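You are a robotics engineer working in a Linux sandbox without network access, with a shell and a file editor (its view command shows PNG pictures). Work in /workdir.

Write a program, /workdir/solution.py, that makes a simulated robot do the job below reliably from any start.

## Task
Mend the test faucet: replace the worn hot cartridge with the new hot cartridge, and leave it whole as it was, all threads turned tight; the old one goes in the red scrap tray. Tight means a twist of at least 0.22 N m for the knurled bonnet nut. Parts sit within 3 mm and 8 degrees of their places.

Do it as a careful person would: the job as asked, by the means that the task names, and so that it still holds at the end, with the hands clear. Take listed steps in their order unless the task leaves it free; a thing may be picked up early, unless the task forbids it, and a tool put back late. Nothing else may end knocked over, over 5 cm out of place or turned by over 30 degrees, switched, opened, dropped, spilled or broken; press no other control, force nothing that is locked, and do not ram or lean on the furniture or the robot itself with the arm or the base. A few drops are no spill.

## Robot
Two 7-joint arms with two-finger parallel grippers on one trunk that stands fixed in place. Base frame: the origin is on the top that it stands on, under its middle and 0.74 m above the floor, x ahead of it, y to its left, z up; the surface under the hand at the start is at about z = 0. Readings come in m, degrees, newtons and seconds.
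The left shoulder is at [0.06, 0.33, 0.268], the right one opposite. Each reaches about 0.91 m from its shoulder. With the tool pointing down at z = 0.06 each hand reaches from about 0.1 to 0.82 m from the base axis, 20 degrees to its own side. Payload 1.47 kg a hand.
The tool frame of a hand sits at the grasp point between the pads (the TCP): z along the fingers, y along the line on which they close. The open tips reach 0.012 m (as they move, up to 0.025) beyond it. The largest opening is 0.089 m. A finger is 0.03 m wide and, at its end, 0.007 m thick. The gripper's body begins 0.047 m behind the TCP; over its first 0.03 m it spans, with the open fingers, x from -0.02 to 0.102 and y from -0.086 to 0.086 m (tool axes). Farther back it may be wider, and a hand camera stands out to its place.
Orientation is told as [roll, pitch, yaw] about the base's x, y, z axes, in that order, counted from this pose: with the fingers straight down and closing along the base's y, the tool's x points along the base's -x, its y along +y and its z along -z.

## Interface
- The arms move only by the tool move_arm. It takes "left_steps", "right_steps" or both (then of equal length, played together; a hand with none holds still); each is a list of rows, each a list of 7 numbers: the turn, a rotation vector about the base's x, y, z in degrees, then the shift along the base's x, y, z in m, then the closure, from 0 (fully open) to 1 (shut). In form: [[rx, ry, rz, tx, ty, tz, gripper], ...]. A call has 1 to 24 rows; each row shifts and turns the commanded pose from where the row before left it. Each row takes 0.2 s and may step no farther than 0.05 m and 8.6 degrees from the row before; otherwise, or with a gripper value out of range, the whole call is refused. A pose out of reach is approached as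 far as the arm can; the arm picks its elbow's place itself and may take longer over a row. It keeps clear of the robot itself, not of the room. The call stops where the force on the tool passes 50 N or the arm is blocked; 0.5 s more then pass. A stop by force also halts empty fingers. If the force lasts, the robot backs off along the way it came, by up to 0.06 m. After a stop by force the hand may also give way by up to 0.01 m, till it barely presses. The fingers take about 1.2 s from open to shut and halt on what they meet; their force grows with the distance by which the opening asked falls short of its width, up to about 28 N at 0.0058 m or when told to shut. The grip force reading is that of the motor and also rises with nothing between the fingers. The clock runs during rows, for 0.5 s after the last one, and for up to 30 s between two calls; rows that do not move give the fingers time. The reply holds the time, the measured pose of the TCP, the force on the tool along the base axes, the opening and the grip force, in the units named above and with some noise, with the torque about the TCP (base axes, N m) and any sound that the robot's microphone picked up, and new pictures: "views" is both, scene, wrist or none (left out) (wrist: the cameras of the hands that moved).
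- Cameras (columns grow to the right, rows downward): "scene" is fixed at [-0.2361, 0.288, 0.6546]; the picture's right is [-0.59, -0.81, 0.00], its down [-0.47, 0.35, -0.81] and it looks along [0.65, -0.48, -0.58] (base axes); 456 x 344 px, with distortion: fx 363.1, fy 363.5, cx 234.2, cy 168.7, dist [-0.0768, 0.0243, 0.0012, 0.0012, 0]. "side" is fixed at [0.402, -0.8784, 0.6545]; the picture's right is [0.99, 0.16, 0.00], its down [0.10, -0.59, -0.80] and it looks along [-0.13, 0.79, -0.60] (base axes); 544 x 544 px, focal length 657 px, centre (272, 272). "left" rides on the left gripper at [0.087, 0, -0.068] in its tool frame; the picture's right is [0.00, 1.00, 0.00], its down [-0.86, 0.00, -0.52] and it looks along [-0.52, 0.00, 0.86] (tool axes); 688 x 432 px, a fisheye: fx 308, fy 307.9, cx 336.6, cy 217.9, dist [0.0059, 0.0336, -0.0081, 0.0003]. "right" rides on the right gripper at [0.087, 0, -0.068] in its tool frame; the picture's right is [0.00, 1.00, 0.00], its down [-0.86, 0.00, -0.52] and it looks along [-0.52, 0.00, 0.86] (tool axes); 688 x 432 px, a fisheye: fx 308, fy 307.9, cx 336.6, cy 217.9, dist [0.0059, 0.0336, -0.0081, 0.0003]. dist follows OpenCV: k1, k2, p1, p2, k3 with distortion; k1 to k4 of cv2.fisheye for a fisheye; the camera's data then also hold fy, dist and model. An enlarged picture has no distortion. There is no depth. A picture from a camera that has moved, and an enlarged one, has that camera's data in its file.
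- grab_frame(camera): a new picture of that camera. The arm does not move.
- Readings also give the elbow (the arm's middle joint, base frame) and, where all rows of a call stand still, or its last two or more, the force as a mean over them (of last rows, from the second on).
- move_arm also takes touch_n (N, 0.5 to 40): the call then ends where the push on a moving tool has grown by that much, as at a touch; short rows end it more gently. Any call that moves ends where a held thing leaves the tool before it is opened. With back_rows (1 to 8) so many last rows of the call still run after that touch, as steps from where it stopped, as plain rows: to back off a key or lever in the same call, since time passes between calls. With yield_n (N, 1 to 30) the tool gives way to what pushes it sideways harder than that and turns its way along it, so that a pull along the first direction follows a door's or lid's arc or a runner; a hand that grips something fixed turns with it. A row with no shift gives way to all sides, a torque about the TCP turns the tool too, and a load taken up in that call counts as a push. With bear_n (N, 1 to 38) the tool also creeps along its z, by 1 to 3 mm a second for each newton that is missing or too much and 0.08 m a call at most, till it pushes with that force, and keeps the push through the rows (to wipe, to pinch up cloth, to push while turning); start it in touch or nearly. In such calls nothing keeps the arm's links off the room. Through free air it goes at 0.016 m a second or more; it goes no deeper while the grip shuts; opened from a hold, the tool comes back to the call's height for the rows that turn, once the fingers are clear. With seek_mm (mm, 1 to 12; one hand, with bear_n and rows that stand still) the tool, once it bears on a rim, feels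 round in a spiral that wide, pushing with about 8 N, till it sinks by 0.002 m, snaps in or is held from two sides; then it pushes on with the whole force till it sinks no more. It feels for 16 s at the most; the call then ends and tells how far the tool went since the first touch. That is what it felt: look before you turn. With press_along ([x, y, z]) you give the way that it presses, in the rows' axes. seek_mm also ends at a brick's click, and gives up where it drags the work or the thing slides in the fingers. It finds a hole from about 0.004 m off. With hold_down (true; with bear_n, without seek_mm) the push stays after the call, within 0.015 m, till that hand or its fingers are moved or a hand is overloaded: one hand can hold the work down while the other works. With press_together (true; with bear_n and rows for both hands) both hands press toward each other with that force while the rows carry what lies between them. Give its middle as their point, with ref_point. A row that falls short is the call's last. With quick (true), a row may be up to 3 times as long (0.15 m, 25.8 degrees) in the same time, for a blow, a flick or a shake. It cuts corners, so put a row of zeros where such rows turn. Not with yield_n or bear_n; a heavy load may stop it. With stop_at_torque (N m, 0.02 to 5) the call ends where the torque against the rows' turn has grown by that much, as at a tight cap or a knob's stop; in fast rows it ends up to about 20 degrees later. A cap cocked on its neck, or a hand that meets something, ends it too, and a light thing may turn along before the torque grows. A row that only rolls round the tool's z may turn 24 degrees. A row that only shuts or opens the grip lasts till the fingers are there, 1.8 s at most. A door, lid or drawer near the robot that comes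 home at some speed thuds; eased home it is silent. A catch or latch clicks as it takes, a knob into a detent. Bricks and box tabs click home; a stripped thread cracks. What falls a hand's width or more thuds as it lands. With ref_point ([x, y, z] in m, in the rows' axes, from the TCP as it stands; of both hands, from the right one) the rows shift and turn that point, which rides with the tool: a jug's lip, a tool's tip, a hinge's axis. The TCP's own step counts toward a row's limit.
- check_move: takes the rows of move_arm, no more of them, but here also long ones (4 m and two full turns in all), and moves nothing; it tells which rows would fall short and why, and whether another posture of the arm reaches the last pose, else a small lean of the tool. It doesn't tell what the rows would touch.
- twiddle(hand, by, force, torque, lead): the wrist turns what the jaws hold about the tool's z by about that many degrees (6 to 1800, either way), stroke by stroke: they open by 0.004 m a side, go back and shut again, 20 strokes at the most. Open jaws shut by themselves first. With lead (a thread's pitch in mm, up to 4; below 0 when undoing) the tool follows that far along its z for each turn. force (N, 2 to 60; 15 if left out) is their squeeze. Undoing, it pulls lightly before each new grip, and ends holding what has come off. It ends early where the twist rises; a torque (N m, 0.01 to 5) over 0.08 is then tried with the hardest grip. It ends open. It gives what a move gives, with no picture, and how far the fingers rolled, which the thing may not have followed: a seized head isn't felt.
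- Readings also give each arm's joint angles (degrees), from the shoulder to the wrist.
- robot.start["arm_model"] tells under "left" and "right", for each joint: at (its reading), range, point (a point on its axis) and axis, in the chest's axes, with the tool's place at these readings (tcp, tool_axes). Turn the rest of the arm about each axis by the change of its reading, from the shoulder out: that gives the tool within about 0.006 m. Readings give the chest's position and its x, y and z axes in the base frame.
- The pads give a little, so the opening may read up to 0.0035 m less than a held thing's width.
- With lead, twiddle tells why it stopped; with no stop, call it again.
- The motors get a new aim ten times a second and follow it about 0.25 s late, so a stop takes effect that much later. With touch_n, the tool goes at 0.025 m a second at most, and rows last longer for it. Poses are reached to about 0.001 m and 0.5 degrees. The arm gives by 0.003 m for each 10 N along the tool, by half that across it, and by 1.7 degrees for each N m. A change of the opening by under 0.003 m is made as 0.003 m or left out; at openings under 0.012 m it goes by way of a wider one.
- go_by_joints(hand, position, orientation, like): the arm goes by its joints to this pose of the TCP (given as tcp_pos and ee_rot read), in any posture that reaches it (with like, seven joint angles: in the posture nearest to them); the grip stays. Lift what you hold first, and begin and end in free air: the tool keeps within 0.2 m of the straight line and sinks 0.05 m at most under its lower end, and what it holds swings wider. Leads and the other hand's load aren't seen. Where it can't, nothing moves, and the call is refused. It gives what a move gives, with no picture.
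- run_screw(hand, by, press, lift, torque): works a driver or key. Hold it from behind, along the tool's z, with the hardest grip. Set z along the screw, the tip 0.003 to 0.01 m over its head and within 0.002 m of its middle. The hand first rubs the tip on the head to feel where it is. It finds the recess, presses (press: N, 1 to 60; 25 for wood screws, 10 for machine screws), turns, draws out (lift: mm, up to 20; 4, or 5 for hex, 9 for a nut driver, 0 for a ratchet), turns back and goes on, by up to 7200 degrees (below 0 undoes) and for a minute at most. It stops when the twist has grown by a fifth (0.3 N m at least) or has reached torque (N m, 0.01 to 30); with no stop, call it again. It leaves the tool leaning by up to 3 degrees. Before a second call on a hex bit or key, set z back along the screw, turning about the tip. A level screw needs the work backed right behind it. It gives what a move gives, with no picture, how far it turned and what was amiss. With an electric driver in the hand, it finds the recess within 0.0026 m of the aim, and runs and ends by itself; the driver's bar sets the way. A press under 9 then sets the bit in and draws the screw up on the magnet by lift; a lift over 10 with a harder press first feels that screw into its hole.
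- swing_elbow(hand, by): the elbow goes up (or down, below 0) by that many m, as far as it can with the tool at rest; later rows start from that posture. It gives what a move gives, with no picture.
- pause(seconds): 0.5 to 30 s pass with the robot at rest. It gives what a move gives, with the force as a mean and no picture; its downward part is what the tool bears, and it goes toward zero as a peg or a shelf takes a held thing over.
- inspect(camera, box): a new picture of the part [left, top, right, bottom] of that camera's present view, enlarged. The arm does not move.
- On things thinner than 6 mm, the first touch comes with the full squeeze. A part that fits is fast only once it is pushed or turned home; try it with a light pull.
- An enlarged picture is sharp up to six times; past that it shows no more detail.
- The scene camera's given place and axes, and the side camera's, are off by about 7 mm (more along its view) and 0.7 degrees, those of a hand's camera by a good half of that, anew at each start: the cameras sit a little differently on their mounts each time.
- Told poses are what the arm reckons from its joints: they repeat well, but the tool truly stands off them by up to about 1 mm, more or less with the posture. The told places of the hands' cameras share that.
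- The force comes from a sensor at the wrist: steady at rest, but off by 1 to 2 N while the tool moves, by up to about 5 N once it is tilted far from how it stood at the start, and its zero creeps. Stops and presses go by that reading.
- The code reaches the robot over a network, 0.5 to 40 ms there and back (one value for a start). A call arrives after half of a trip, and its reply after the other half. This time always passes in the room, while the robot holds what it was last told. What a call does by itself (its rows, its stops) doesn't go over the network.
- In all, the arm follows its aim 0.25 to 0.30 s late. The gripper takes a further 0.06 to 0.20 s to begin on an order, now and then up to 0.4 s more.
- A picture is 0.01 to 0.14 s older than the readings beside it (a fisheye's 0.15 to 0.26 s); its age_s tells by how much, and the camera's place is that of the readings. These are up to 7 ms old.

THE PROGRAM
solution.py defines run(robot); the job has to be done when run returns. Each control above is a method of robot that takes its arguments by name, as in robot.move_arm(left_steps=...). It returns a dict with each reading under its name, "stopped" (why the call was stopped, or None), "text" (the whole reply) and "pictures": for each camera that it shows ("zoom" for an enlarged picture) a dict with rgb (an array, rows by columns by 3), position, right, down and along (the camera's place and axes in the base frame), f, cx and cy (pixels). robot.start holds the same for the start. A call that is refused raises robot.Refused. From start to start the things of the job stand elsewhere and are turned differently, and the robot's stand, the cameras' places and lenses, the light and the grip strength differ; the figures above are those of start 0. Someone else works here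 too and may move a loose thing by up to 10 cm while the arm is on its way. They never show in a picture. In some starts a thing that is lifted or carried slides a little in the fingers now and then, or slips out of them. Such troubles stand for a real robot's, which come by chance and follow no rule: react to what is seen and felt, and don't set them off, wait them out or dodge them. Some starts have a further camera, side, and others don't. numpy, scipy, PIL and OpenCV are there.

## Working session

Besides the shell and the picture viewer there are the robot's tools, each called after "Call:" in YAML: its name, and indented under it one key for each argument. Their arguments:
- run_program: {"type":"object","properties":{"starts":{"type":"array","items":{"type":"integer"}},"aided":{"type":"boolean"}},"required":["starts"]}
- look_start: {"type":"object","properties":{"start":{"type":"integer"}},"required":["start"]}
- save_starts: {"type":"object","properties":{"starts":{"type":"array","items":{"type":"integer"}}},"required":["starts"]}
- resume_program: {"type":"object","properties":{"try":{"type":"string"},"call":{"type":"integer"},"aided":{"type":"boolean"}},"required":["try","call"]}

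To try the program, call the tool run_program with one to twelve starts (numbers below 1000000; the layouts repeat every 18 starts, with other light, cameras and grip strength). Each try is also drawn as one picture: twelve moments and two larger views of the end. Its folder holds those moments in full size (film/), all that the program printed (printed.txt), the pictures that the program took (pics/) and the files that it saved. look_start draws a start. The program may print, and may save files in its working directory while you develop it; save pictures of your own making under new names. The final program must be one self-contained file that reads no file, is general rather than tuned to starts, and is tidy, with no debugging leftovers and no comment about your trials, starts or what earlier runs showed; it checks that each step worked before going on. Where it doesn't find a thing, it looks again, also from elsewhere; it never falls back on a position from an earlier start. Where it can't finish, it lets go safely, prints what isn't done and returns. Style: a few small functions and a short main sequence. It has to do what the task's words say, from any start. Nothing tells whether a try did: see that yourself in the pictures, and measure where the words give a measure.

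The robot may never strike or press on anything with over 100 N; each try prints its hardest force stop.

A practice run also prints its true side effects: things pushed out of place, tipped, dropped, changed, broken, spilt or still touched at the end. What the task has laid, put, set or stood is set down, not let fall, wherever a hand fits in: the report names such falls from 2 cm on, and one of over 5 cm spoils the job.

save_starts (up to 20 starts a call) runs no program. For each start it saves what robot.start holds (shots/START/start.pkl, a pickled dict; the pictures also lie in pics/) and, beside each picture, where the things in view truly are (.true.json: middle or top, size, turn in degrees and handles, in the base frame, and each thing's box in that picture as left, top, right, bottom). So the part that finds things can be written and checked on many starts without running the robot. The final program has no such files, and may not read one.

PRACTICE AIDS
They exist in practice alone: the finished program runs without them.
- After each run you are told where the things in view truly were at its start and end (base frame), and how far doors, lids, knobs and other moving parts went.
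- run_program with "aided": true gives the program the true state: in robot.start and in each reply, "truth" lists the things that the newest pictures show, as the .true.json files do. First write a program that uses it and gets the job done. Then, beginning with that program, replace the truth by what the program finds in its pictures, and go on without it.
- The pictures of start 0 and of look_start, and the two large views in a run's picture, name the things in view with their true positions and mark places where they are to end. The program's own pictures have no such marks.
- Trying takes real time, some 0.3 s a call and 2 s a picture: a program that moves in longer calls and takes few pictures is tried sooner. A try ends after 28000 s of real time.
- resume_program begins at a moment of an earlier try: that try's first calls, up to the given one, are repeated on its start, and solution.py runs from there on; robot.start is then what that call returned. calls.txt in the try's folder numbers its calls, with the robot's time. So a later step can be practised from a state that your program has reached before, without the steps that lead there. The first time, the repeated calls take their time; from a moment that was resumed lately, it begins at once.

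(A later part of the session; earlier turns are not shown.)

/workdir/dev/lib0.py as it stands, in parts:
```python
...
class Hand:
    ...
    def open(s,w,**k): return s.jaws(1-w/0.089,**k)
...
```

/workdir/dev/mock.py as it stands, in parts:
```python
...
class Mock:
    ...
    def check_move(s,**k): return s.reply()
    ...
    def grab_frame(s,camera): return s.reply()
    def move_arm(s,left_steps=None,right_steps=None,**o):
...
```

```bash
cd /workdir && cat > dev/a_base.py <<'EOF'
"""Mends the test faucet: strips the hot valve, scraps the worn cartridge, and rebuilds the valve round the new one.

A hand pose is (x, y, z, yaw, tilt), the tilt being about the level line on which the jaws close.
The faucet's frame stands under the hot valve, with u toward the cold valve and v toward the leaflet.
"""
import itertools

import cv2
import numpy as np
from scipy.optimize import least_squares
from scipy.spatial.transform import Rotation

UP = np.array([0.0, 0.0, 1.0])
OPEN = 0.089


class Trouble(Exception):
    """A step did not work."""


# ---------------------------------------------------------------- geometry

def wrap(angle, period=360.0):
    return (angle + period / 2) % period - period / 2


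def heading(angle):
    angle = np.radians(angle)
    return np.stack([np.cos(angle), np.sin(angle), np.zeros_like(angle)], -1)


def bearing(vector):
    return np.degrees(np.arctan2(vector[..., 1], vector[..., 0]))


def length(vectors):
    return np.linalg.norm(vectors, axis=-1)


def unit(vectors):
    return vectors / (length(vectors)[..., None] + 1e-12)


def grid(*ranges):
    return np.stack(np.meshgrid(*ranges, indexing="ij"), -1).reshape(-1, len(ranges))


def pose(point, yaw, tilt=0.0):
    return np.array([*point, yaw, tilt], float)


def shifted(p, shift):
    return p + np.r_[shift, 0, 0]


def tool_axes(p):
    return Rotation.from_euler("yz", np.asarray(p)[..., [4, 3]], degrees=True).as_matrix() * [-1, 1, -1]


def through(stops, step=0.025, turn=8.0):
    """Poses in short steps along straight lines through the stops."""
    path = [stops[0]]
    for a, b in zip(stops, stops[1:]):
        count = int(np.ceil(max(length((b - a)[:3]) / step, length((b - a)[3:]) / turn) - 1e-6))
        path += list(np.linspace(a, b, count + 1)[1:])
    return np.array(path)


def rod_distance(points, a, b, radius):
    a, along = np.asarray(a), np.subtract(b, a)
    share = np.clip((points - a) @ along / (along @ along + 1e-12), 0, 1)
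    return length(points - a - share[..., None] * along) - radius


def box_distance(points, middle, half):
    beyond = np.abs(points - middle) - half
    return length(np.maximum(beyond, 0)) + np.minimum(beyond.max(-1), 0)


class Frame:
    """An upright frame on the table."""

    def __init__(self, origin, yaw):
        self.origin, self.yaw = np.array([origin[0], origin[1], 0.0]), yaw
        self.axes = np.array([heading(yaw), heading(yaw + 90), UP])

    def world(self, points):
        return self.origin + np.asarray(points) @ self.axes

    def local(self, points):
        return (points - self.origin) @ self.axes.T


# ---------------------------------------------------------------- the room and the arms

BOARD = ((0.1, 0.003, 0.0), (0.163, 0.053, 0.03))
TRAY = ((0.0, 0.0, 0.0), (0.06, 0.045, 0.022))
SPOUT = [(0.1, 0.012, 0.03), (0.1, 0.012, 0.11), (0.1, -0.005, 0.136), (0.1, -0.07, 0.149), (0.1, -0.096, 0.115)]
FAUCET_RODS = [((0.2, 0, 0), (0.2, 0, 0.095), 0.027), ((0.1, 0.012, 0), (0.1, 0.012, 0.035), 0.023),
               *[(a, b, 0.013) for a, b in zip(SPOUT, SPOUT[1:])]]
ROBOT_RODS = [((0, 0, 0), (0, 0, 0.06), 0.055), ((0.045, 0, 0.1), (-0.07, 0, 0.1), 0.035),
              ((-0.01, 0, 0.1), (-0.2, 0, 0.9), 0.03), *[((0.06, y, 0), (0.06, y, 0.3), 0.055) for y in (0.33, -0.33)]]
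WALL = 0.42


class Room:
    """What is known to stand on the table."""

    def __init__(self):
        self.faucet = self.leaflet = self.tray = None
        self.rods = {}

    def distance(self, points, skip=()):
        """From each point to the nearest thing, the table and the things named in skip left out."""
        found = [rod_distance(points, *rod) for rod in ROBOT_RODS]
        found += [rod_distance(points, *rod) for name, rod in self.rods.items() if name not in skip]
        if self.faucet:
            local = self.faucet.local(points)
            found += [WALL - local[..., 1]] + [rod_distance(local, *rod) for rod in FAUCET_RODS]
            found += [box_distance(local, *BOARD)] * ("board" not in skip)
        if self.leaflet:
            u, v, z = np.moveaxis(self.leaflet.local(points), -1, 0)
            found.append(np.max([np.abs(u) - 0.21, z - 0.265, 0.5 * z - 0.866 * v, v - 0.195], 0))
        if self.tray and "tray" not in skip:
            found.append(box_distance(self.tray.local(points), *TRAY))
        return np.min(found, 0)


def tip_reach(width):
    return np.interp(width, [0, 0.02, 0.043, 0.055, 0.07, OPEN], [0.0247, 0.0253, 0.024, 0.0222, 0.0189, 0.0126])


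def hand_balls(width):
    """The hand and its camera as balls (x, y, z, radius) in the tool frame."""
    y, z = width / 2, tip_reach(width)
    side = [(x, y + 0.004, z - 0.005, 0.005) for x in (-0.01, 0, 0.01)]
    side += [(x, y + 0.007, z - back, 0.009) for x in (-0.007, 0.007) for back in (0.018, 0.033)]
    side += [(0, y + 0.016, z - 0.05, 0.014), (0, y + 0.03, z - 0.072, 0.014),
             (0, 0.028, -0.073, 0.027), (0, 0.015, -0.115, 0.042)]
    middle = [(0, 0, -0.073, 0.027), (0, 0, -0.165, 0.045), (0, 0, -0.22, 0.055), (0.092, 0, -0.078, 0.026),
              (0.06, 0, -0.105, 0.016), (-0.044, 0, -0.095, 0.024), (-0.044, 0, -0.12, 0.024)]
    return np.r_[side, np.multiply(side, [1, -1, 1, 1]), middle]


def over_table(p, width):
    """How high the lowest point of the hand is at this pose."""
    balls = hand_balls(width)
    return np.min(p[2] + balls[:, :3] @ tool_axes(p)[2] - balls[:, 3])


class Arm:
    """One arm: its readings, its plain moves, and its ways round the things in the room."""

    def __init__(self, robot, side, room):
        self.robot, self.side, self.room = robot, side, room
        self.model = {name: np.array(value, float) for name, value in robot.start["arm_model"][side].items()}
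        self.chest = np.array(robot.start["chest position"])
        self.base = (self.chest + self.model["point"][0]) * [1, 1, 0]
        self.closure, self.load = 0.0, np.zeros((0, 4))
        self.read(robot.start)
        self.aim = self.pose

    def read(self, reply):
        names = "joint angles", "width", "wrist_force", "ft_torque", "tcp_pos", "ee_rot"
        self.joints, self.width, self.force, self.torque, point, angles = (np.array(reply[f"{self.side}_{n}"]) for n in names)
        self.axes = Rotation.from_euler("xyz", angles, degrees=True).as_matrix() * [-1, 1, -1]
        yaw = bearing(self.axes[:, 1]) - 90
        self.pose = pose(point, yaw, np.degrees(np.arctan2(-self.axes[:, 2] @ heading(yaw), -self.axes[2, 2])))
        self.text = reply["text"]
        log(self, reply)  #DEV

    def rows(self, path):
        poses = np.r_[[self.aim], path]
        axes = tool_axes(poses)
        turns = Rotation.from_matrix(axes[1:] @ axes[:-1].transpose(0, 2, 1)).as_rotvec(degrees=True)
        return {self.side + "_steps": np.c_[turns, np.diff(poses[:, :3], axis=0), np.full(len(path), self.closure)].tolist()}

    def play(self, path, **options):
        """Runs along the poses. True if a touch that the options ask for ended it; any other stop is trouble."""
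        for first in range(0, len(path), 24):
            part = path[first:first + 24]
            reply = self.robot.move_arm(**self.rows(part), **options)
            self.read(reply)
            why = reply["stopped"] or ("out of reach" if "out of reach" in self.text else None)
            self.aim = self.pose if why or "bear_n" in options else part[-1]
            if why and ("was asked" in why or "torque" in why or "seek_mm" in options) and "left the tool" not in why:
                return True
            if why:
                raise Trouble(why)
        return False

    def move(self, goal, step=0.02, turn=8.0, **options):
        goal = pose(goal[:3], self.aim[3] + wrap(goal[3] - self.aim[3]), goal[4])
        return self.play(through([self.aim, goal], step, turn)[1:], **options)

    def stay(self, rows=2, **options):
        return self.play(np.array([self.aim] * rows), **options)

    def jaws(self, width):
        self.closure = 1 - min(width, OPEN) / OPEN
        self.stay()

    def chain(self, joints):
        """The tool's place and axes, and each joint's point and axis, at these joint angles."""
        model = self.model
        turns = Rotation.from_rotvec(model["axis"] * (joints - model["at"])[:, None], degrees=True).as_matrix()
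        axes, shift, points, lines = np.eye(3), self.chest, [], []
        for point, line, turn in zip(model["point"], model["axis"], turns):
            points.append(axes @ point + shift)
            lines.append(axes @ line)
            axes = axes @ turn
            shift = points[-1] - axes @ point
        return axes @ model["tcp"] + shift, axes @ model["tool_axes"].T, np.array(points), np.array(lines)

    def follows(self, path):
        """Whether the arm can run the path with its elbow up, its joints off their limits and its forearm clear."""
        joints, forearm = self.joints, []
        low, high = (self.model["range"] + np.outer([8, 8, 8, 2, 8, 8, 12], [1, -1])).T
        low, high = np.minimum(low, joints - 1), np.maximum(high, joints + 1)
        for p, wanted in zip(path, tool_axes(path)):
            for count in range(7):
                tcp, axes, points, lines = self.chain(joints)
                miss = np.r_[p[:3] - tcp, 0.3 * Rotation.from_matrix(wanted @ axes.T).as_rotvec()]
                if count and length(miss) < 0.002:
                    break
                slope = np.c_[np.cross(lines, tcp - points), 0.3 * lines].T
                ease = np.radians(-0.05 * joints * (np.arange(7) == 2) * (count == 0))
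                joints = joints + np.degrees(ease + slope.T @ np.linalg.solve(slope @ slope.T + 1e-4 * np.eye(6), miss - slope @ ease))
            if length(miss) >= 0.002 or (joints < low).any() or (joints > high).any() or points[3, 2] < 0.33:
                WHY['conv' if length(miss) >= 0.002 else 'j%s' % (np.nonzero((joints < low) | (joints > high))[0] + 1)] += 1  #DEV
                return False
            forearm += [points[5], 0.6 * points[5] + 0.4 * points[3]]
        forearm = np.array(forearm)
        self.ends = joints  #DEV
        WHY['forearm'] += min(self.room.distance(forearm).min(), forearm[:, 2].min()) <= 0.06  #DEV
        return min(self.room.distance(forearm).min(), forearm[:, 2].min()) > 0.06

    def allowed(self, path):
        """Whether the robot finds the path within reach and clear of its own body."""
        keep = np.unique(np.linspace(0, len(path) - 1, 24).round().astype(int))
        text = self.robot.check_move(**self.rows(path[keep]))["text"]
        if "short" in text: say('   check:', text[:200]); WHY['check'] += 1  #DEV
        return "short" not in text

    def clearance(self, path, skip=(), width=None):
        """For each pose, the gap between the hand with its load and the things in the room."""
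        balls = np.r_[hand_balls(width or self.width), self.load]
        points = path[:, None, :3] + balls[:, :3] @ tool_axes(path).transpose(0, 2, 1)
        return (self.room.distance(points, skip) - balls[:, 3]).min(1)

    def crossings(self, goal):
        """Clear ways to a pose, the lowest first: up, across (straight or round the arm's base) and down."""
        start, top = self.aim, max(self.aim[2], goal[2])
        turn = wrap(goal[3] - start[3])
        spokes = np.array([start[:3], goal[:3]]) - self.base
        first, last = bearing(spokes)
        bow = self.base + heading(first + wrap(last - first) / 2) * max(*length(spokes[:, :2]), 0.3)
        heights = [top] + [h for h in (0.12, 0.16, 0.2, 0.24, 0.3, 0.36) if h > top + 0.01]
        for height, spin, bowed in itertools.product(heights, (turn, turn - np.copysign(360, turn)), (0, 1)):
            a, b = pose([*start[:2], height], *start[3:]), pose([*goal[:2], height], start[3] + spin, goal[4])
            path = through([start, a, *[pose([*bow[:2], height], *(a + b)[3:] / 2)] * bowed, b, pose(goal[:3], *b[3:])])
            gaps = self.clearance(path)
            needed = [gaps[end] - 0.002 + 0.15 * length(path[:, :3] - path[end, :3]) for end in (0, -1)]
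            if (gaps >= np.minimum(0.02, np.minimum(*needed))).all() and min(over_table(p, self.width) for p in path) > 0.005:
                yield path

    def travel(self, options, skip=(), width=None):
        """Options are (cost, poses). Goes to the first pose of the best option whose poses can all be run; returns them."""
        WHY.clear(); began = time.time()  #DEV
        ranked = []
        for cost, stops in options:
            gap = self.clearance(through(stops), skip, width).min()
            if gap > 0.003:
                ranked.append((cost + 4000 * max(0, 0.015 - gap), stops))
        WHY['ranked'] = len(ranked)  #DEV
        for _, stops in sorted(ranked, key=lambda option: option[0])[:60]:
            for path in itertools.islice(self.crossings(stops[0]), 10):
                stops = stops + [0, 0, 0, path[-1, 3] - stops[0][3], 0] if isinstance(stops, np.ndarray) else np.array(stops) + [0, 0, 0, path[-1, 3] - stops[0][3], 0]
                whole = np.r_[path, through(stops)]
                if self.follows(whole) and self.allowed(whole):
                    say('   route', len(path), 'top %.2f' % path[:, 2].max(), 'plan %.1fs' % (time.time() - began), stops[-1].round(3).tolist(), 'cost %.0f' % _, self.ends.round().tolist())  #DEV
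                    self.play(path[1:])
                    return stops
        say('   no way', dict(WHY), self.aim, self.joints)  #DEV
        raise Trouble("the arm has no clear way there")
EOF
cat > dev/z_dev.py <<'EOF'
import time, traceback, pickle, collections
np.set_printoptions(precision=4,suppress=True,linewidth=200)
LOG=open('log.txt','w'); DATA=[]; WHY=collections.Counter()
def say(*a): print(*a,file=LOG,flush=True)
def log(arm, r):
    arm.reply=r
    extra=[l[:200] for l in r['text'].split('\n') if not l.startswith(('left_','right_','chest','clock','truth','left joints','right joints'))]
    say(f"  {arm.side[0]} t={r['clock']:.1f}",arm.pose.round(4).tolist(),'F',arm.force.tolist(),'T',arm.torque.tolist(),'w',arm.width,'j',arm.joints.round().astype(int).tolist(),'e%.2f'%r[arm.side+'_elbow'][2],extra)
def keep(arm,r,tag,name,**more):
    for k,p in r['pictures'].items():
        p=dict(p); p['rgb']=cv2.imencode('.png',p['rgb'])[1]
        DATA.append(dict(tag=tag,name=name,kind=k,pic=p,pose=arm.pose.copy(),axes=arm.axes.copy(),width=float(arm.width),truth=r.get('truth'),side=arm.side,clock=arm.reply['clock'],**more))
EOF
cat > dev/e10.py <<'EOF'
PARTS={'knob':dict(t='hot knob',pinch=0.0145,w=0.0455,seat=0.077,h=0.031,r=0.023,low=0.002),
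 'sleeve':dict(t='trim sleeve',pinch=0.02,w=0.045,seat=0.030,h=0.035,r=0.023,low=0.006),
 'nut':dict(t='knurled bonnet nut',pinch=0.0085,w=0.0375,seat=0.042,h=0.017,r=0.019,low=0.002),
 'old':dict(t='worn hot cartridge',pinch=0.038,w=0.012,seat=0.034,h=0.056,r=0.0095,low=0.025),
 'new':dict(t='hot cartridge',pinch=0.038,w=0.012,seat=0.034,h=0.056,r=0.0095,low=0.025)}
KNOWN={}; AX={}
def zoom(arm,r,point,radius):
    c=r['pictures'][arm.side]
    q=np.array([c['right'],c['down'],c['along']])@(point-np.array(c['position']))
    t=np.arctan2(np.hypot(*q[:2]),q[2]); uv=np.array([c['cx'],c['cy']])+c['f']*t*q[:2]/np.hypot(*q[:2]); s=c['f']*radius/np.linalg.norm(q)
    box=np.clip(np.r_[uv-s,uv+s],0,[688,432,688,432]).round().astype(int).tolist()
    return arm.robot.inspect(camera=arm.side,box=box)
def truth(arm,name,tag='',z=False):
    room=arm.room; arm.stay()
    r=arm.robot.grab_frame(camera=arm.side); keep(arm,r,tag,name,axis=AX.get(name))
    if name is None: return r
    ts=[t for t in r['truth'] if t['name']==PARTS[name]['t'] and np.linalg.norm(np.array(t['centre'][:2])-room.faucet.world([0.2,0,0])[:2])>0.005]
    for t in ts:
        c=np.array(t['centre'])
        say('TRUTH',tag,name,t['centre'],t['yaw'],t['tilt'],'in hand',(arm.axes.T@(c-arm.pose[:3])*1000).round(1),'dyaw',round(wrap(t['yaw']-arm.pose[3]),1))
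        KNOWN[name]=t
        if z:
            try: zr=zoom(arm,r,c,0.04); zr['truth']=r['truth']; keep(arm,zr,tag,name,axis=AX.get(name))
            except arm.robot.Refused: pass
    if not ts: say('TRUTH',tag,name,'unseen')
    return KNOWN.get(name)
def grasp(name,mid,axis,yaw,tilt,floor):
    p=PARTS[name]; g=pose(mid+axis*(p['pinch']-p['h']/2),yaw,tilt); g=shifted(g,-0.013*tool_axes(g)[:,2])
    low=p['low'] if axis[2]>0.9 else 0.002
    return shifted(g,UP*max(0,floor+low-over_table(g,p['w'])))
HELD={}
def grip(arm,name,mid,axis):
    arm.jaws(0)
    if abs(arm.width-PARTS[name]['w'])>0.004: raise Trouble('bad grip')
    HELD['mid']=arm.axes.T@(mid-arm.pose[:3]); HELD['axis']=arm.axes.T@axis
    arm.load=np.array([[*HELD['mid'],max(PARTS[name]['r'],PARTS[name]['h']/2)]]); arm.room.rods.pop(name,None)
def take_off(arm,name,y):
    p=PARTS[name]; H=arm.room.faucet.origin; mid=H+UP*(p['seat']+p['h']/2)
    arm.jaws(p['w']+0.016)
    g=grasp(name,mid,UP,y,0,p['seat']); arm.travel([(0,[pose(H+UP*0.155,y),g])],('valve','board'))
    truth(arm,name,'seated',1)
    arm.move(shifted(g,UP*0.03)); arm.move(g,touch_n=5); grip(arm,name,mid,UP)
    if name=='nut':
        for k in range(14):
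            arm.move(arm.aim+[0,0,0.0005,120,0],turn=20)
            if k>=7:
                arm.move(shifted(arm.aim,UP*0.003),0.0015)
                if arm.force[2]>-2.5: break
                arm.move(shifted(arm.aim,-UP*0.003))
            arm.jaws(0.048); arm.move(shifted(g,UP*0.0005*(k+1)),turn=20); arm.jaws(0)
    arm.move(shifted(arm.aim,UP*0.008),0.002)
    arm.move(shifted(arm.aim,UP*(0.12-p['seat'])),0.01)
    truth(arm,name,'held',1)
def spots(arm,gap=0.055):
    room=arm.room
    p=room.faucet.world(grid(np.arange(-0.3,0.5,0.01),np.arange(-0.3,0.1,0.01),[0.02]))
    ok=(room.distance(p)>gap)&(length(p-arm.base)>0.25)&(length(p-arm.base*[1,-1,1])>0.25)&(length(p-arm.base)<0.68)&(length(p)>0.14)
    p=p[ok]*[1,1,0]; p=p[np.argsort(length(p-room.faucet.origin))]; out=[]
    for q in p:
        if all(length(q-o)>0.03 for o in out): out.append(q)
    return out[:12]
def park(arm,name,tilts):
    p=PARTS[name]; opts=[]
    for s in spots(arm,0.07):
        for y in range(0,360,30):
            for k,t in enumerate(tilts):
                R=tool_axes(pose(s,y,t)); a=R@HELD['axis']
                z=p['h']/2*abs(a[2])+p['r']*np.hypot(*a[:2])
                g=pose(s+UP*z-R@HELD['mid'],y,t); g=shifted(g,UP*max(0,0.002-over_table(g,arm.width)))
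                opts.append((k*50+300*length(s-arm.room.faucet.origin)+0.1*abs(wrap(y-arm.aim[3])),[shifted(g,UP*0.04),g]))
    st=arm.travel(opts,width=p['w']+0.02); g=st[-1]
    truth(arm,name,'carried',1)
    t=arm.move(shifted(g,-UP*min(0.006,over_table(g,arm.width)-0.001)),touch_n=3); say('touch',t,'over table',over_table(arm.pose,arm.width))
    a=arm.axes@HELD['axis']; say('axis',a)
    AX[name]=UP*np.sign(a[2]) if abs(a[2])>0.7 else unit(a*[1,1,0])
    arm.jaws(p['w']+0.02); arm.load=np.zeros((0,4)); arm.move(shifted(arm.aim,0.02*UP-0.05*arm.axes[:,2]))
    t=truth(arm,name,'parked'); c=np.array(t['centre'])
    arm.room.rods[name]=(c,c,0.028)
def look(arm,name,n=2):
    c=np.array(KNOWN[name]['centre']); done=[]
    for k in range(n):
        st=arm.travel([(abs(wrap(y-arm.aim[3]))*0.1+(500 if any(abs(wrap(y-d))<70 for d in done) else 0),[pose(c*[1,1,0]+UP*(0.11,0.2)[k%2],y)]) for y in range(0,360,15)]); done.append(st[0][3])
        truth(arm,name,'look',1)
def pick(arm,name,tilts,sign=None):
    p=PARTS[name]; arm.jaws(p['w']+0.02)
    c=np.array(KNOWN[name]['centre']); a=AX[name]
    ys=range(0,360,15) if abs(a[2])>0.9 else [bearing(a*sign)]
    opts=[]
    for y in ys:
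        for k,t in enumerate(tilts):
            g=grasp(name,c,a,y,t,0); opts.append((50*k+0.1*abs(wrap(y-arm.aim[3])),[shifted(g,0.015*UP-0.06*tool_axes(g)[:,2]),shifted(g,0.015*UP),g]))
    st=arm.travel(opts,(name,))
    truth(arm,name,'above',1)
    for g in st[1:]:
        if arm.move(g,touch_n=5): say('TOUCHED on the way down')
    grip(arm,name,c,a); arm.move(st[1],0.01); arm.move(st[0]); truth(arm,name,'held',1)
def rest(arm):
    s=1 if arm.side=='left' else -1
    arm.travel([(k*30+0.1*abs(wrap(y-arm.aim[3])),[pose(arm.base+heading(s*b)*0.26+UP*0.42,y)]) for k,b in enumerate((20,0,-15)) for y in range(0,360,30)])
    tcp,R,pts,_=arm.chain(arm.joints); bones=[pts[1],pts[3],pts[5],pts[6],tcp-0.03*R[:,2]]
    for i,e in enumerate(zip(bones,bones[1:])): arm.room.rods[f'arm {i}']=(*e,0.06)
def survey(arm):
    H=arm.room.faucet.origin; out=bearing(H-arm.base)+180
    s=np.sign(wrap(arm.aim[3]-out))
    for z,d in ((0.33,135),(0.33,45),(0.33,-45),(0.33,-135),(0.22,-110),(0.18,0),(0.14,110)):
        try: arm.travel([(abs(e),[pose(H+UP*z,out+s*d+e)]) for e in (0,-20,20,-40,40)])
        except Trouble as e: say('survey view',z,d,e); continue
        truth(arm,None,'survey')
def setup(robot):
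    room=Room(); arms=[Arm(robot,s,room) for s in ('left','right')]
    T={t['name']:t for t in robot.start['truth'] if 'centre' in t}
    room.faucet=Frame(T['hot knob']['centre'],T['hot knob']['yaw']); fy=room.faucet.yaw; H=room.faucet.origin
    lf=T['leaflet']; room.leaflet=Frame(np.array(lf['centre'])-0.0965*heading(lf['yaw']+90),lf['yaw'])
    main,other=sorted(arms,key=lambda a:np.linalg.norm(a.base-room.faucet.world([0.1,0,0])))
    room.tray=Frame(room.faucet.world([0.38,-0.06,0]),fy); room.rods['valve']=(H,H+UP*0.09,0.026)
    h=room.faucet.world([-0.17,-0.08,-0.02]); room.rods['holder']=(h,h,0.04)
    rest(other); survey(main)
    for d in [dict(truth=robot.start['truth'])]+DATA:
        for t in d['truth']:
            if t['name']=='hot cartridge': KNOWN['new']=t
    c=np.array(KNOWN['new']['centre'])*[1,1,0]; AX['new']=UP
    room.rods['new']=(c,c+UP*0.045,0.014)
    return main
def job(robot):
    arm=setup(robot); fy=arm.room.faucet.yaw
    for name,y in (('knob',fy),('sleeve',fy),('nut',fy-45)):
        take_off(arm,name,y); park(arm,name,[0]); look(arm,name)
        try:
            pick(arm,name,[-25,-15]); park(arm,name,[arm.aim[4]+d for d in (90,80,70)]); look(arm,name,3)
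            pick(arm,name,[-25,-15,0],1); park(arm,name,[arm.aim[4]+d for d in (90,80,70,60)]); look(arm,name)
        except Trouble as e:
            say('GAVE UP',name,e)
            if len(arm.load): park(arm,name,[arm.aim[4]])
    take_off(arm,'old',fy); park(arm,'old',[0]); look(arm,'old')
    for name in ('old','new'):
        pick(arm,name,[-25,-35]); park(arm,name,[arm.aim[4]+d for d in (90,80,70)]); look(arm,name,3)
    survey(arm)
def run(robot):
    try: job(robot); print('DONE')
    except Trouble as e: say('FAILED',e,traceback.format_exc()[-900:]); print('FAILED',e)
    pickle.dump(DATA,open('data.pkl','wb'))
EOF
cat dev/a_base.py dev/z_dev.py dev/e10.py > solution.py; python3 -c "
import ast;ast.parse(open('/workdir/solution.py').read())"
```

```text
(no output)
```

Call:
run_program:
  starts: [38,36,41,47]
  aided: true

```text
start 38: the program ran to its end; ended at 146 s after 130 calls; force stops 0; side effects: none; picture: runs/015_start38/film.png
truly, at the start (base frame, m): hot cartridge middle [0.564, 0.25, 0.028], turned 35.0 degrees; trim sleeve middle [0.453, 0.212, 0.048], turned -135.0 degrees; trim sleeve middle [0.311, 0.071, 0.048], turned -135.0 degrees; hot knob middle [0.453, 0.212, 0.092], turned -135.0 degrees; cold knob middle [0.311, 0.071, 0.092], turned -135.0 degrees; red scrap tray top [0.141, -0.014, 0.004], turned -135.0 degrees; leaflet middle [0.561, 0.006, 0.133], turned -131.0 degrees
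truly, at the end (base frame, m): hot cartridge middle [0.564, 0.25, 0.028], turned 35.0 degrees; trim sleeve middle [0.453, 0.212, 0.048], turned -135.0 degrees; cold cartridge middle [0.311, 0.071, 0.062], turned -135.0 degrees; trim sleeve middle [0.311, 0.071, 0.048], turned -135.0 degrees; hot knob middle [0.354, 0.296, 0.016], turned 76.0 degrees; cold knob middle [0.311, 0.071, 0.092], turned -135.0 degrees; worn hot cartridge middle [0.452, 0.212, 0.062], turned -135.0 degrees; red scrap tray top [0.141, -0.014, 0.004], turned -135.0 degrees; red scrap tray middle [0.141, -0.014, 0.011], turned -135.0 degrees; leaflet middle [0.561, 0.006, 0.133], turned -131.0 degrees
FAILED the arm has no clear way there

start 36: the program ran to its end; ended at 91 s after 80 calls; force stops 0; side effects: faucet hot knob is still touched; picture: runs/015_start36/film.png
truly, at the start (base frame, m): hot cartridge middle [0.15, 0.081, 0.028], turned 33.0 degrees; trim sleeve middle [0.283, -0.042, 0.048], turned -45.0 degrees; trim sleeve middle [0.424, -0.184, 0.048], turned -45.0 degrees; hot knob middle [0.283, -0.042, 0.092], turned -45.0 degrees; cold knob middle [0.424, -0.184, 0.092], turned -45.0 degrees; red scrap tray top [0.509, -0.353, 0.004], turned -45.0 degrees; leaflet middle [0.53, 0.108, 0.133], turned -51.0 degrees; red scrap tray middle [0.509, -0.353, 0.011], turned -45.0 degrees
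truly, at the end (base frame, m): hot cartridge middle [0.15, 0.081, 0.028], turned 33.0 degrees; trim sleeve middle [0.283, -0.042, 0.048], turned -45.0 degrees; trim sleeve middle [0.424, -0.184, 0.048], turned -45.0 degrees; hot knob middle [0.16, -0.098, 0.085], turned 0.0 degrees; cold knob middle [0.424, -0.184, 0.092], turned -45.0 degrees; worn hot cartridge middle [0.283, -0.042, 0.062], turned -45.0 degrees; red scrap tray top [0.509, -0.353, 0.004], turned -45.0 degrees; leaflet middle [0.53, 0.108, 0.133], turned -51.0 degrees; faucet grease tin middle [0.184, 0.495, 0.02], turned -45.0 degrees; red scrap tray middle [0.509, -0.353, 0.011], turned -45.0 degrees
FAILED the arm has no clear way there

start 41: the program ran to its end; ended at 104 s after 96 calls; force stops 0; side effects: none; picture: runs/015_start41/film.png
truly, at the start (base frame, m): hot cartridge middle [0.031, -0.184, 0.028], turned 68.0 degrees; trim sleeve middle [0.27, -0.13, 0.048], turned -90.0 degrees; trim sleeve middle [0.27, -0.33, 0.048], turned -90.0 degrees; hot knob middle [0.27, -0.13, 0.092], turned -90.0 degrees; cold knob middle [0.27, -0.33, 0.092], turned -90.0 degrees; red scrap tray top [0.21, -0.51, 0.004], turned -90.0 degrees; leaflet middle [0.5, -0.362, 0.133], turned -94.0 degrees; red scrap tray middle [0.21, -0.51, 0.011], turned -90.0 degrees
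truly, at the end (base frame, m): hot cartridge middle [0.031, -0.184, 0.028], turned 68.0 degrees; trim sleeve middle [0.27, -0.13, 0.048], turned -90.0 degrees; cold cartridge middle [0.27, -0.33, 0.062], turned -90.0 degrees; trim sleeve middle [0.27, -0.33, 0.048], turned -90.0 degrees; hot knob middle [0.316, 0.006, 0.023], turned -150.0 degrees; cold knob middle [0.27, -0.33, 0.092], turned -90.0 degrees; worn hot cartridge middle [0.27, -0.13, 0.062], turned -90.0 degrees; red scrap tray top [0.21, -0.51, 0.004], turned -90.0 degrees; faucet grease tin middle [0.58, 0.32, 0.02], turned -90.0 degrees
FAILED the arm has no clear way there

start 47: the program ran to its end; ended at 175 s after 165 calls; force stops 0; side effects: none; picture: runs/015_start47/film.png
truly, at the start (base frame, m): hot cartridge middle [0.503, 0.462, 0.028], turned 55.0 degrees; trim sleeve middle [0.453, 0.212, 0.048], turned -135.0 degrees; trim sleeve middle [0.311, 0.071, 0.048], turned -135.0 degrees; hot knob middle [0.453, 0.212, 0.092], turned -135.0 degrees; cold knob middle [0.311, 0.071, 0.092], turned -135.0 degrees; red scrap tray top [0.141, -0.014, 0.004], turned -135.0 degrees; leaflet middle [0.573, -0.053, 0.133], turned -132.0 degrees
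truly, at the end (base frame, m): hot cartridge middle [0.503, 0.462, 0.028], turned 55.0 degrees; trim sleeve middle [0.563, 0.298, 0.024], turned 150.0 degrees; cold cartridge middle [0.311, 0.071, 0.062], turned -135.0 degrees; trim sleeve middle [0.311, 0.071, 0.048], turned -135.0 degrees; knurled bonnet nut middle [0.453, 0.212, 0.051], turned -135.0 degrees; hot knob middle [0.379, 0.323, 0.023], turned -149.0 degrees; cold knob middle [0.311, 0.071, 0.092], turned -135.0 degrees; worn hot cartridge middle [0.453, 0.212, 0.062], turned -135.0 degrees; red scrap tray top [0.141, -0.014, 0.004], turned -135.0 degrees; leaflet middle [0.573, -0.053, 0.133], turned -132.0 degrees; faucet grease tin middle [0.99, 0.311, 0.02], turned -135.0 degrees
FAILED the arm has no clear way there
```

```bash
cd /workdir; for s in 38 36 41 47; do echo == $s; grep -vE "^  [lr] t=" runs/015_start$s/log.txt | grep -v "^  *\(File\|[a-z~^]\)" | cut -c1-170 | grep -v "TRUTH look\|TRUTH parked" | tail -n +6; grep -E "no way|check:" runs/015_start$s/log.txt | cut -c1-220 | tail -8; done
```

```text
== 38
TRUTH above knob [0.36, 0.306, 0.016] -150.0 0 in hand [ 6.9 -0.5 86.8] dyaw -74.9
TRUTH held knob [0.354, 0.331, 0.085] -150.0 0 in hand [ 1.4  0.7 13.4] dyaw -75.0
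TRUTH carried knob [0.418, 0.345, 0.062] 30.0 90 in hand [ 0.8 -0.7 13.3] dyaw -89.8
touch True over table 0.0042878204103129584
axis [-0.5015  0.8652  0.    ]
TRUTH above knob [0.422, 0.347, 0.023] 30.0 90 in hand [-0.8  1.4 88.3] dyaw -90.3
TRUTH held knob [0.424, 0.347, 0.098] 30.0 89 in hand [-0.1 -0.5 13.4] dyaw -90.3
TRUTH carried knob [0.342, 0.285, 0.09] 6.0 169 in hand [-0.3 -0.8 12.5] dyaw -114.1
touch False over table 0.0011929991704368523
axis [-0.0893  0.1549 -0.9839]
GAVE UP knob the arm has no clear way there
FAILED the arm has no clear way there Traceback (most recent call last):
<run_path>.Trouble: the arm has no clear way there

   no way {'ranked': 24, 'j[]': 240} [   0.3096    0.3367    0.0808 -240.       80.    ] [  27.1  -74.  -121.2  163.7  -17.5   47.7 -113.3]
   no way {'ranked': 1, 'j[]': 10} [   0.3096    0.3367    0.0808 -240.       80.    ] [  27.1  -74.  -121.2  163.7  -17.5   47.7 -113.3]
== 36
TRUTH above knob [0.147, -0.077, 0.016] 0.0 0 in hand [ 6.6 -0.2 86.9] dyaw -120.0
TRUTH held knob [0.16, -0.098, 0.085] 0.0 0 in hand [-0.2 -0.3 14. ] dyaw -120.0
GAVE UP knob the arm has no clear way there
FAILED the arm has no clear way there name,3)
<run_path>.Trouble: the arm has no clear way there

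During handling of the above exception, another exception occurred:

Traceback (most recent call last):
<run_path>.Trouble: the arm has no clear way there

   no way {'ranked': 189, 'j[7]': 282, 'conv': 2, 'j[4]': 64, 'j[]': 107, 'forearm': np.int64(6), 'j[1]': 3} [   0.1624   -0.1037    0.0975 -240.      -25.    ] [ 34.6 -42.3  19.6 176.5  52.7  48.2  72.4]
   no way {'ranked': 101, 'forearm': np.int64(203), 'j[4]': 84, 'j[7]': 141, 'j[]': 111, 'j[4 7]': 1} [   0.1624   -0.1037    0.0975 -240.      -25.    ] [ 34.6 -42.3  19.6 176.5  52.7  48.2  72.4]
== 41
TRUTH above knob [0.138, -0.088, 0.016] -90.0 0 in hand [ 7.3 -0.1 86.6] dyaw 60.1
TRUTH held knob [0.16, -0.075, 0.085] -90.0 0 in hand [ 0.9 -0.2 13.5] dyaw 60.1
TRUTH carried knob [0.32, 0.009, 0.063] -150.0 90 in hand [ 0.5  0.8 13.6] dyaw 89.9
touch True over table 0.004288178871482293
axis [-0.4977  0.8674 -0.0035]
GAVE UP knob out of reach
FAILED the arm has no clear way there Traceback (most recent call last):
<run_path>.Trouble: the arm has no clear way there

   check: right hand would fall short: row 2, 3, 4, 5, 6, 7, 8, 9 (row 2: the arm would meet the other arm; short by 0.024 m and 0.0 degrees; another posture of the arm reaches the last pose)
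   check: right hand would fall short: row 2, 3, 4, 5, 6, 7, 8, 9, 10 (row 2: the arm would meet the other arm; short by 0.024 m and 0.0 degrees; another posture of the arm reaches the last pose)
   check: right hand would fall short: row 2, 3, 4, 5, 6, 7, 8, 9, 10, 11, 12, 13 (row 2: the arm would meet the other arm; short by 0.023 m and 0.0 degrees; another posture of the arm reaches the last pose)
   check: right hand would fall short: row 2, 3, 4, 5, 6, 7, 8, 9, 10, 11, 12, 13, 14 (row 2: the arm would meet the other arm; short by 0.047 m and 0.0 degrees; another posture of the arm reaches the last pose
   check: right hand would fall short: row 2, 3, 4, 5, 6, 7, 8, 9, 10, 11, 12, 13, 14, 15 (row 2: the arm would meet the other arm; short by 0.045 m and 0.0 degrees; another posture of the arm reaches the last 
   check: right hand would fall short: row 2, 3, 4, 5, 6, 7, 8, 9, 10, 11, 12, 13, 14, 15, 16, 17 (row 2: the arm would meet the other arm; short by 0.045 m and 0.0 degrees; another posture of the arm reaches t
   no way {'ranked': 1, 'forearm': np.int64(0), 'check': 6, 'j[7]': 4} [   0.2969    0.0499    0.0596 -239.8813   65.0002] [ 54.9  54.   32.4  86.9 -54.7 111.7 163.3]
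== 47
TRUTH above knob [0.36, 0.307, 0.016] -150.0 0 in hand [ 7.7  0.1 86.5] dyaw 15.0
TRUTH held knob [0.385, 0.313, 0.085] -150.0 0 in hand [ 0.8  0.8 13.3] dyaw 15.0
TRUTH carried knob [0.382, 0.325, 0.062] -150.0 90 in hand [ 0.1 -0.2 13.8] dyaw 89.8
touch True over table 0.00483548130009551
axis [-0.4997  0.8662 -0.    ]
GAVE UP knob the arm has no clear way there
TRUTH seated sleeve [0.453, 0.212, 0.048] -135.0 0 in hand [ -0.1   0.3 106.8] dyaw -0.2
TRUTH held sleeve [0.453, 0.211, 0.146] -135.0 0 in hand [-0.   0.6 15.4] dyaw -0.2
TRUTH carried sleeve [0.566, 0.296, 0.057] -150.0 0 in hand [ 0.4  0.9 15.4] dyaw -0.4
touch True over table 0.009147574893759617
axis [-0.0018  0.003   1.    ]
TRUTH above sleeve [0.567, 0.295, 0.018] -150.0 0 in hand [ 7.5  0.3 88.5] dyaw 75.2
TRUTH held sleeve [0.584, 0.277, 0.087] -150.0 0 in hand [ 0.8  0.6 15.9] dyaw 75.3
TRUTH carried sleeve [0.567, 0.296, 0.062] 150.0 90 in hand [ 0.7 -0.9 16.5] dyaw 90.3
touch True over table 0.006549292363204291
axis [ 0.5013  0.8653 -0.    ]
GAVE UP sleeve the arm has no clear way there
FAILED the arm has no clear way there Traceback (most recent call last):
<run_path>.Trouble: the arm has no clear way there

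   no way {'ranked': 0} [  0.379   0.323   0.11  -30.      0.   ] [-10.8 -18.4  12.8 156.5   5.7  41.8 147.1]
   no way {'ranked': 24, 'j[]': 240} [ 0.5973  0.3486  0.0714 59.8245 64.9025] [ -34.5   73.4   34.2   50.1   13.6  107.6 -130.3]
   no way {'ranked': 1, 'j[]': 10} [ 0.5973  0.3486  0.0714 59.8245 64.9025] [ -34.5   73.4   34.2   50.2   13.6  107.6 -130.3]
```

View /workdir/runs/015_start47/film.png

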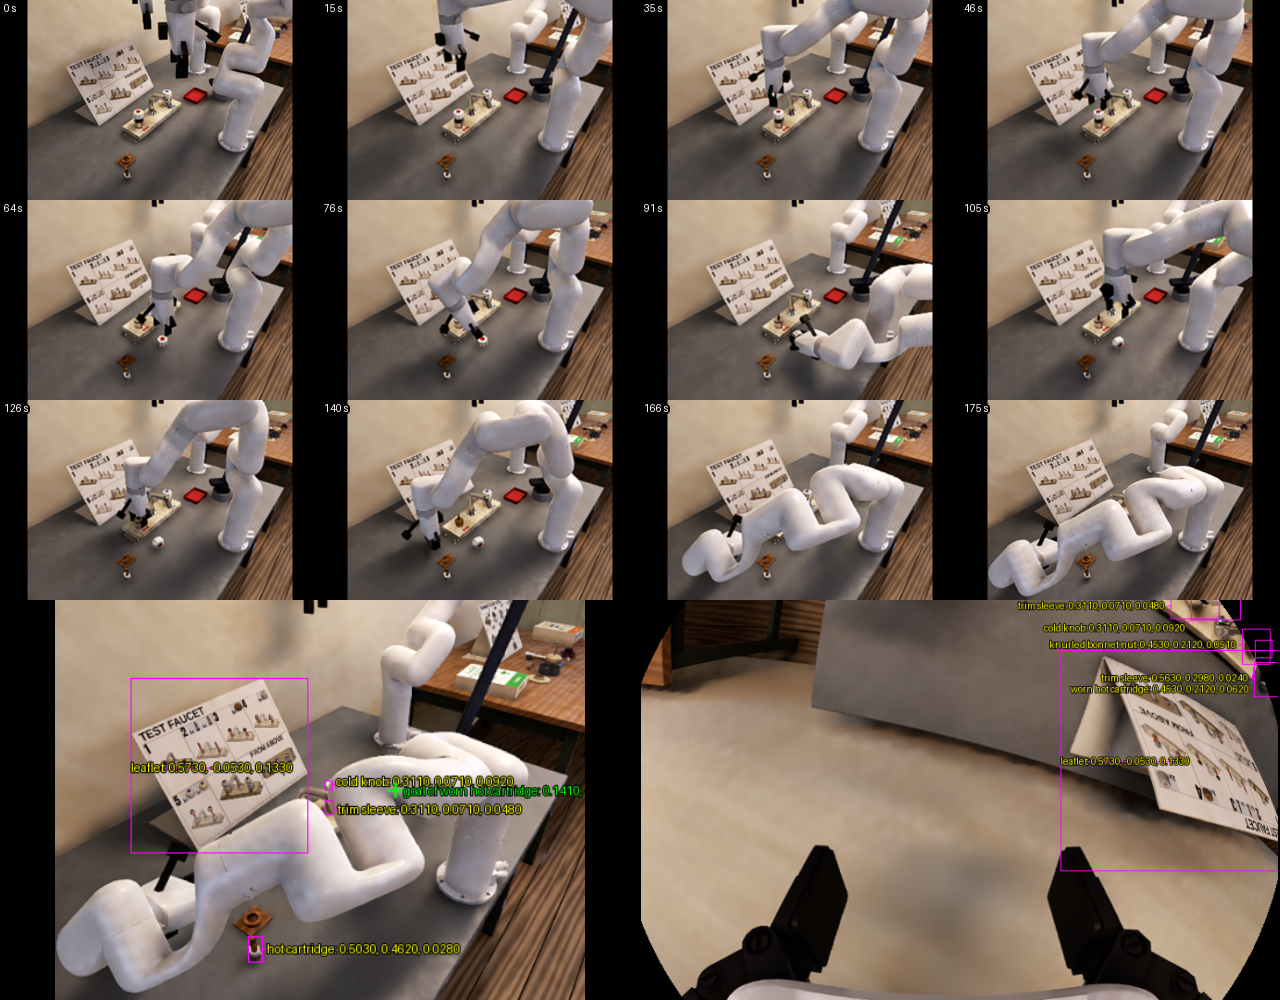

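```bash
cd /workdir && python3 - <<'EOF'
import re
for s in (38,36,41):
    L=open(f'runs/015_start{s}/log.txt').read().split('\n'); print('==',s)
    for i,l in enumerate(L):
        if l.startswith('   route'):
            n=int(l.split()[1]); k=i+1+(n-2)//24
            m=L[k]
            print(l[l.index('['):].replace('.0,',',').replace('.0]',']'),' real',re.search(r'j (\[.*?\]) e(\S+)',m).groups() if ' j ' in m else m[:50])
EOF
```

```text
== 38
[0.304, -0.419, 0.42, -30, 0] cost 13 [12, -41, -18, 118, -12, 102, -153]  real ('[13, -41, -18, 118, -12, 102, -153]', '0.52')
[0.453, 0.212, 0.33, -331.713, 0] cost 0 [27, -14, -9, 114, -2, 79, -133]  real ('[25, -13, -8, 114, -2, 80, -134]', '0.56')
[0.453, 0.212, 0.33, -241.713, 0] cost 0 [15, -13, 1, 114, 0, 79, -45]  real ('[16, -14, 1, 114, 0, 79, -45]', '0.56')
[0.453, 0.212, 0.33, -151.713, 0] cost 0 [8, -13, 7, 114, 2, 79, 43]  real ('[6, -14, 9, 115, 2, 79, 43]', '0.56')
[0.453, 0.212, 0.33, -61.713, 0] cost 0 [1, -14, 14, 114, 3, 79, 132]  real ('[-4, -14, 18, 114, 4, 79, 131]', '0.56')
[0.453, 0.212, 0.22, -86.713, 0] cost 0 [3, -11, 13, 130, 3, 61, 108]  real ('[-1, -11, 17, 130, 3, 61, 107]', '0.56')
[0.453, 0.212, 0.18, -196.713, 0] cost 0 [13, -8, 4, 134, 1, 54, -0]  real ('[9, -8, 7, 134, 1, 54, -1]', '0.56')
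[0.453, 0.212, 0.14, -306.713, 0] cost 0 [18, -4, -1, 137, -0, 47, -110]  real ('[17, -4, 0, 137, 0, 48, -110]', '0.56')
[0.453, 0.212, 0.104, -135, 0] cost 0 [11, -0, 6, 139, 0, 41, 62]  real ('[7, -6, 9, 137, 1, 49, 61]', '0.56')
[0.36, 0.305, 0.028, -150, 0] cost 40 [5, -5, -1, 164, -0, 22, 35]  real ('[4, -15, 0, 163, 0, 32, 34]', '0.56')
[0.36, 0.306, 0.11, -150, 0] cost 0 [4, -22, 0, 160, 0, 42, 34]  real ('[4, -22, 0, 160, 0, 42, 34]', '0.56')
[0.36, 0.306, 0.2, -75, 0] cost 8 [-10, -33, 13, 151, 8, 62, 102]  real ('[-12, -34, 15, 151, 9, 62, 102]', '0.54')
[0.359, 0.311, 0.028, -75, -25] cost 0 [3, -4, -9, 162, 56, 29, 48]  real ('[-6, -21, -9, 163, 33, 42, 64]', '0.56')
[0.411, 0.357, 0.027, -240, 65] cost 58 [-38, 52, -9, 130, -102, -72, -4]  real ('[-36, 45, -11, 134, -104, -73, 0]', '0.44')
[0.422, 0.347, 0.11, -120, 0] cost 12 [21, -10, -24, 149, -6, 41, 62]  real ('[25, -10, -28, 148, -8, 41, 63]', '0.57')
[0.422, 0.347, 0.2, -195, 0] cost 8 [28, -22, -28, 141, -12, 59, -8]  real ('[36, -23, -36, 140, -16, 60, -5]', '0.55')
[0.422, 0.347, 0.11, -270, 0] cost 8 [41, -13, -45, 148, -14, 42, -82]  real ('[55, -17, -59, 148, -22, 44, -76]', '0.56')
[0.423, 0.346, 0.036, -239.9, 0] cost 125 [44, 5, -46, 151, 7, 26, -68]  real ('[49, -15, -52, 148, -18, 43, -49]', '0.56')
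[0.334, 0.294, 0.053, -240, 80] cost 90 [45, -71, -127, 165, -5, 32, -126]  real ('[34, -76, -122, 169, -19, 36, -109]', '0.31')
== 36
[0.304, 0.419, 0.42, 30, 0] cost 12 [10, -41, -16, 118, -11, 102, -155]  real ('[12, -41, -17, 118, -12, 102, -154]', '0.52')
[0.283, -0.042, 0.33, 347.268, 0] cost 20 [55, -22, -2, 122, -1, 80, -114]  real ('[48, -22, 3, 122, 1, 80, -116]', '0.56')
[0.283, -0.042, 0.33, 277.268, 0] cost 0 [39, -23, 11, 122, 4, 80, -49]  real ('[37, -23, 13, 122, 5, 81, -50]', '0.56')
[0.283, -0.042, 0.33, 187.268, 0] cost 0 [26, -24, 21, 122, 9, 81, 37]  real ('[20, -25, 26, 122, 10, 82, 35]', '0.55')
[0.283, -0.042, 0.33, 97.268, 0] cost 0 [10, -28, 33, 122, 15, 82, 121]  real ('[0, -31, 40, 121, 20, 84, 116]', '0.54')
[0.283, -0.042, 0.22, 122.268, 0] cost 0 [13, -25, 35, 138, 16, 64, 97]  real ('[6, -26, 41, 137, 19, 65, 94]', '0.55')
[0.283, -0.042, 0.18, 232.268, 0] cost 0 [36, -18, 16, 143, 6, 55, -5]  real ('[27, -19, 25, 142, 9, 55, -7]', '0.56')
[0.283, -0.042, 0.14, 342.268, 0] cost 0 [47, -13, 5, 146, 1, 47, -111]  real ('[43, -13, 10, 146, 3, 47, -112]', '0.56')
[0.283, -0.042, 0.104, 315, 0] cost 0 [41, -8, 11, 149, 3, 40, -85]  real ('[39, -15, 13, 145, 4, 50, -86]', '0.56')
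[0.147, -0.078, 0.028, 360, 0] cost 46 [59, -12, 14, 170, 8, 22, -114]  real ('[58, -22, 16, 168, 11, 34, -116]', '0.56')
[0.147, -0.077, 0.11, 0, 0] cost 0 [60, -31, 13, 166, 9, 45, -116]  real ('[59, -31, 14, 166, 10, 45, -117]', '0.55')
[0.147, -0.077, 0.2, -285, 0] cost 8 [9, -66, 49, 152, 43, 85, 134]  real ('[-3, -78, 52, 151, 51, 96, 125]', '0.36')
[0.15, -0.082, 0.028, -240, -25] cost 4 [10, -25, 60, 172, 88, 40, 50]  real ('[22, -46, 32, 175, 61, 56, 67]', '0.50')
== 41
[0.304, 0.419, 0.42, 330, 0] cost 3 [-28, -38, 4, 118, 3, 100, 126]  real ('[-36, -39, 9, 118, 6, 100, 122]', '0.53')
[0.27, -0.13, 0.33, 358.589, 0] cost 0 [59, -38, -11, 133, -7, 85, -127]  real ('[58, -38, -10, 132, -6, 85, -128]', '0.53')
[0.27, -0.13, 0.33, 268.589, 0] cost 0 [35, -37, 6, 133, 4, 85, -49]  real ('[35, -37, 6, 132, 4, 85, -49]', '0.53')
[0.27, -0.13, 0.33, 178.589, 0] cost 0 [15, -40, 20, 132, 13, 86, 31]  real ('[12, -41, 22, 132, 14, 87, 29]', '0.52')
[0.27, -0.13, 0.33, 88.589, 0] cost 0 [-8, -48, 33, 131, 24, 91, 108]  real ('[-12, -50, 35, 131, 26, 93, 105]', '0.49')
[0.27, -0.13, 0.22, 113.589, 0] cost 0 [1, -45, 36, 149, 26, 72, 86]  real ('[-4, -48, 39, 148, 29, 74, 83]', '0.49')
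[0.27, -0.13, 0.18, 223.589, 0] cost 0 [29, -35, 14, 155, 9, 59, -8]  real ('[23, -35, 20, 155, 13, 60, -11]', '0.54')
[0.27, -0.13, 0.14, 333.589, 0] cost 0 [48, -29, -4, 160, -3, 50, -108]  real ('[45, -29, -1, 159, -1, 50, -109]', '0.55')
[0.27, -0.13, 0.104, 270, 0] cost 0 [34, -24, 11, 163, 7, 42, -51]  real ('[33, -32, 11, 158, 7, 53, -52]', '0.55')
[0.14, -0.088, 0.029, 270, 0] cost 41 [50, -16, 28, 172, 19, 23, -31]  real ('[48, -28, 30, 170, 23, 36, -34]', '0.55')
[0.138, -0.088, 0.11, -90, 0] cost 0 [50, -37, 25, 168, 20, 48, -33]  real ('[49, -38, 27, 168, 22, 48, -34]', '0.53')
[0.138, -0.088, 0.2, -165, 0] cost 8 [36, -52, 31, 157, 25, 72, 33]  real ('[30, -55, 36, 156, 30, 74, 29]', '0.47')
[0.143, -0.085, 0.028, -150, -25] cost 2 [33, 2, 29, 154, 17, 48, 19]  real ('[22, -8, 37, 147, 18, 64, 17]', '0.56')
[0.314, 0.021, 0.028, -240, 65] cost 54 [59, 51, 21, 94, -51, 101, 162]  real ('[50, 49, 33, 95, -55, 109, 163]', '0.43')
```

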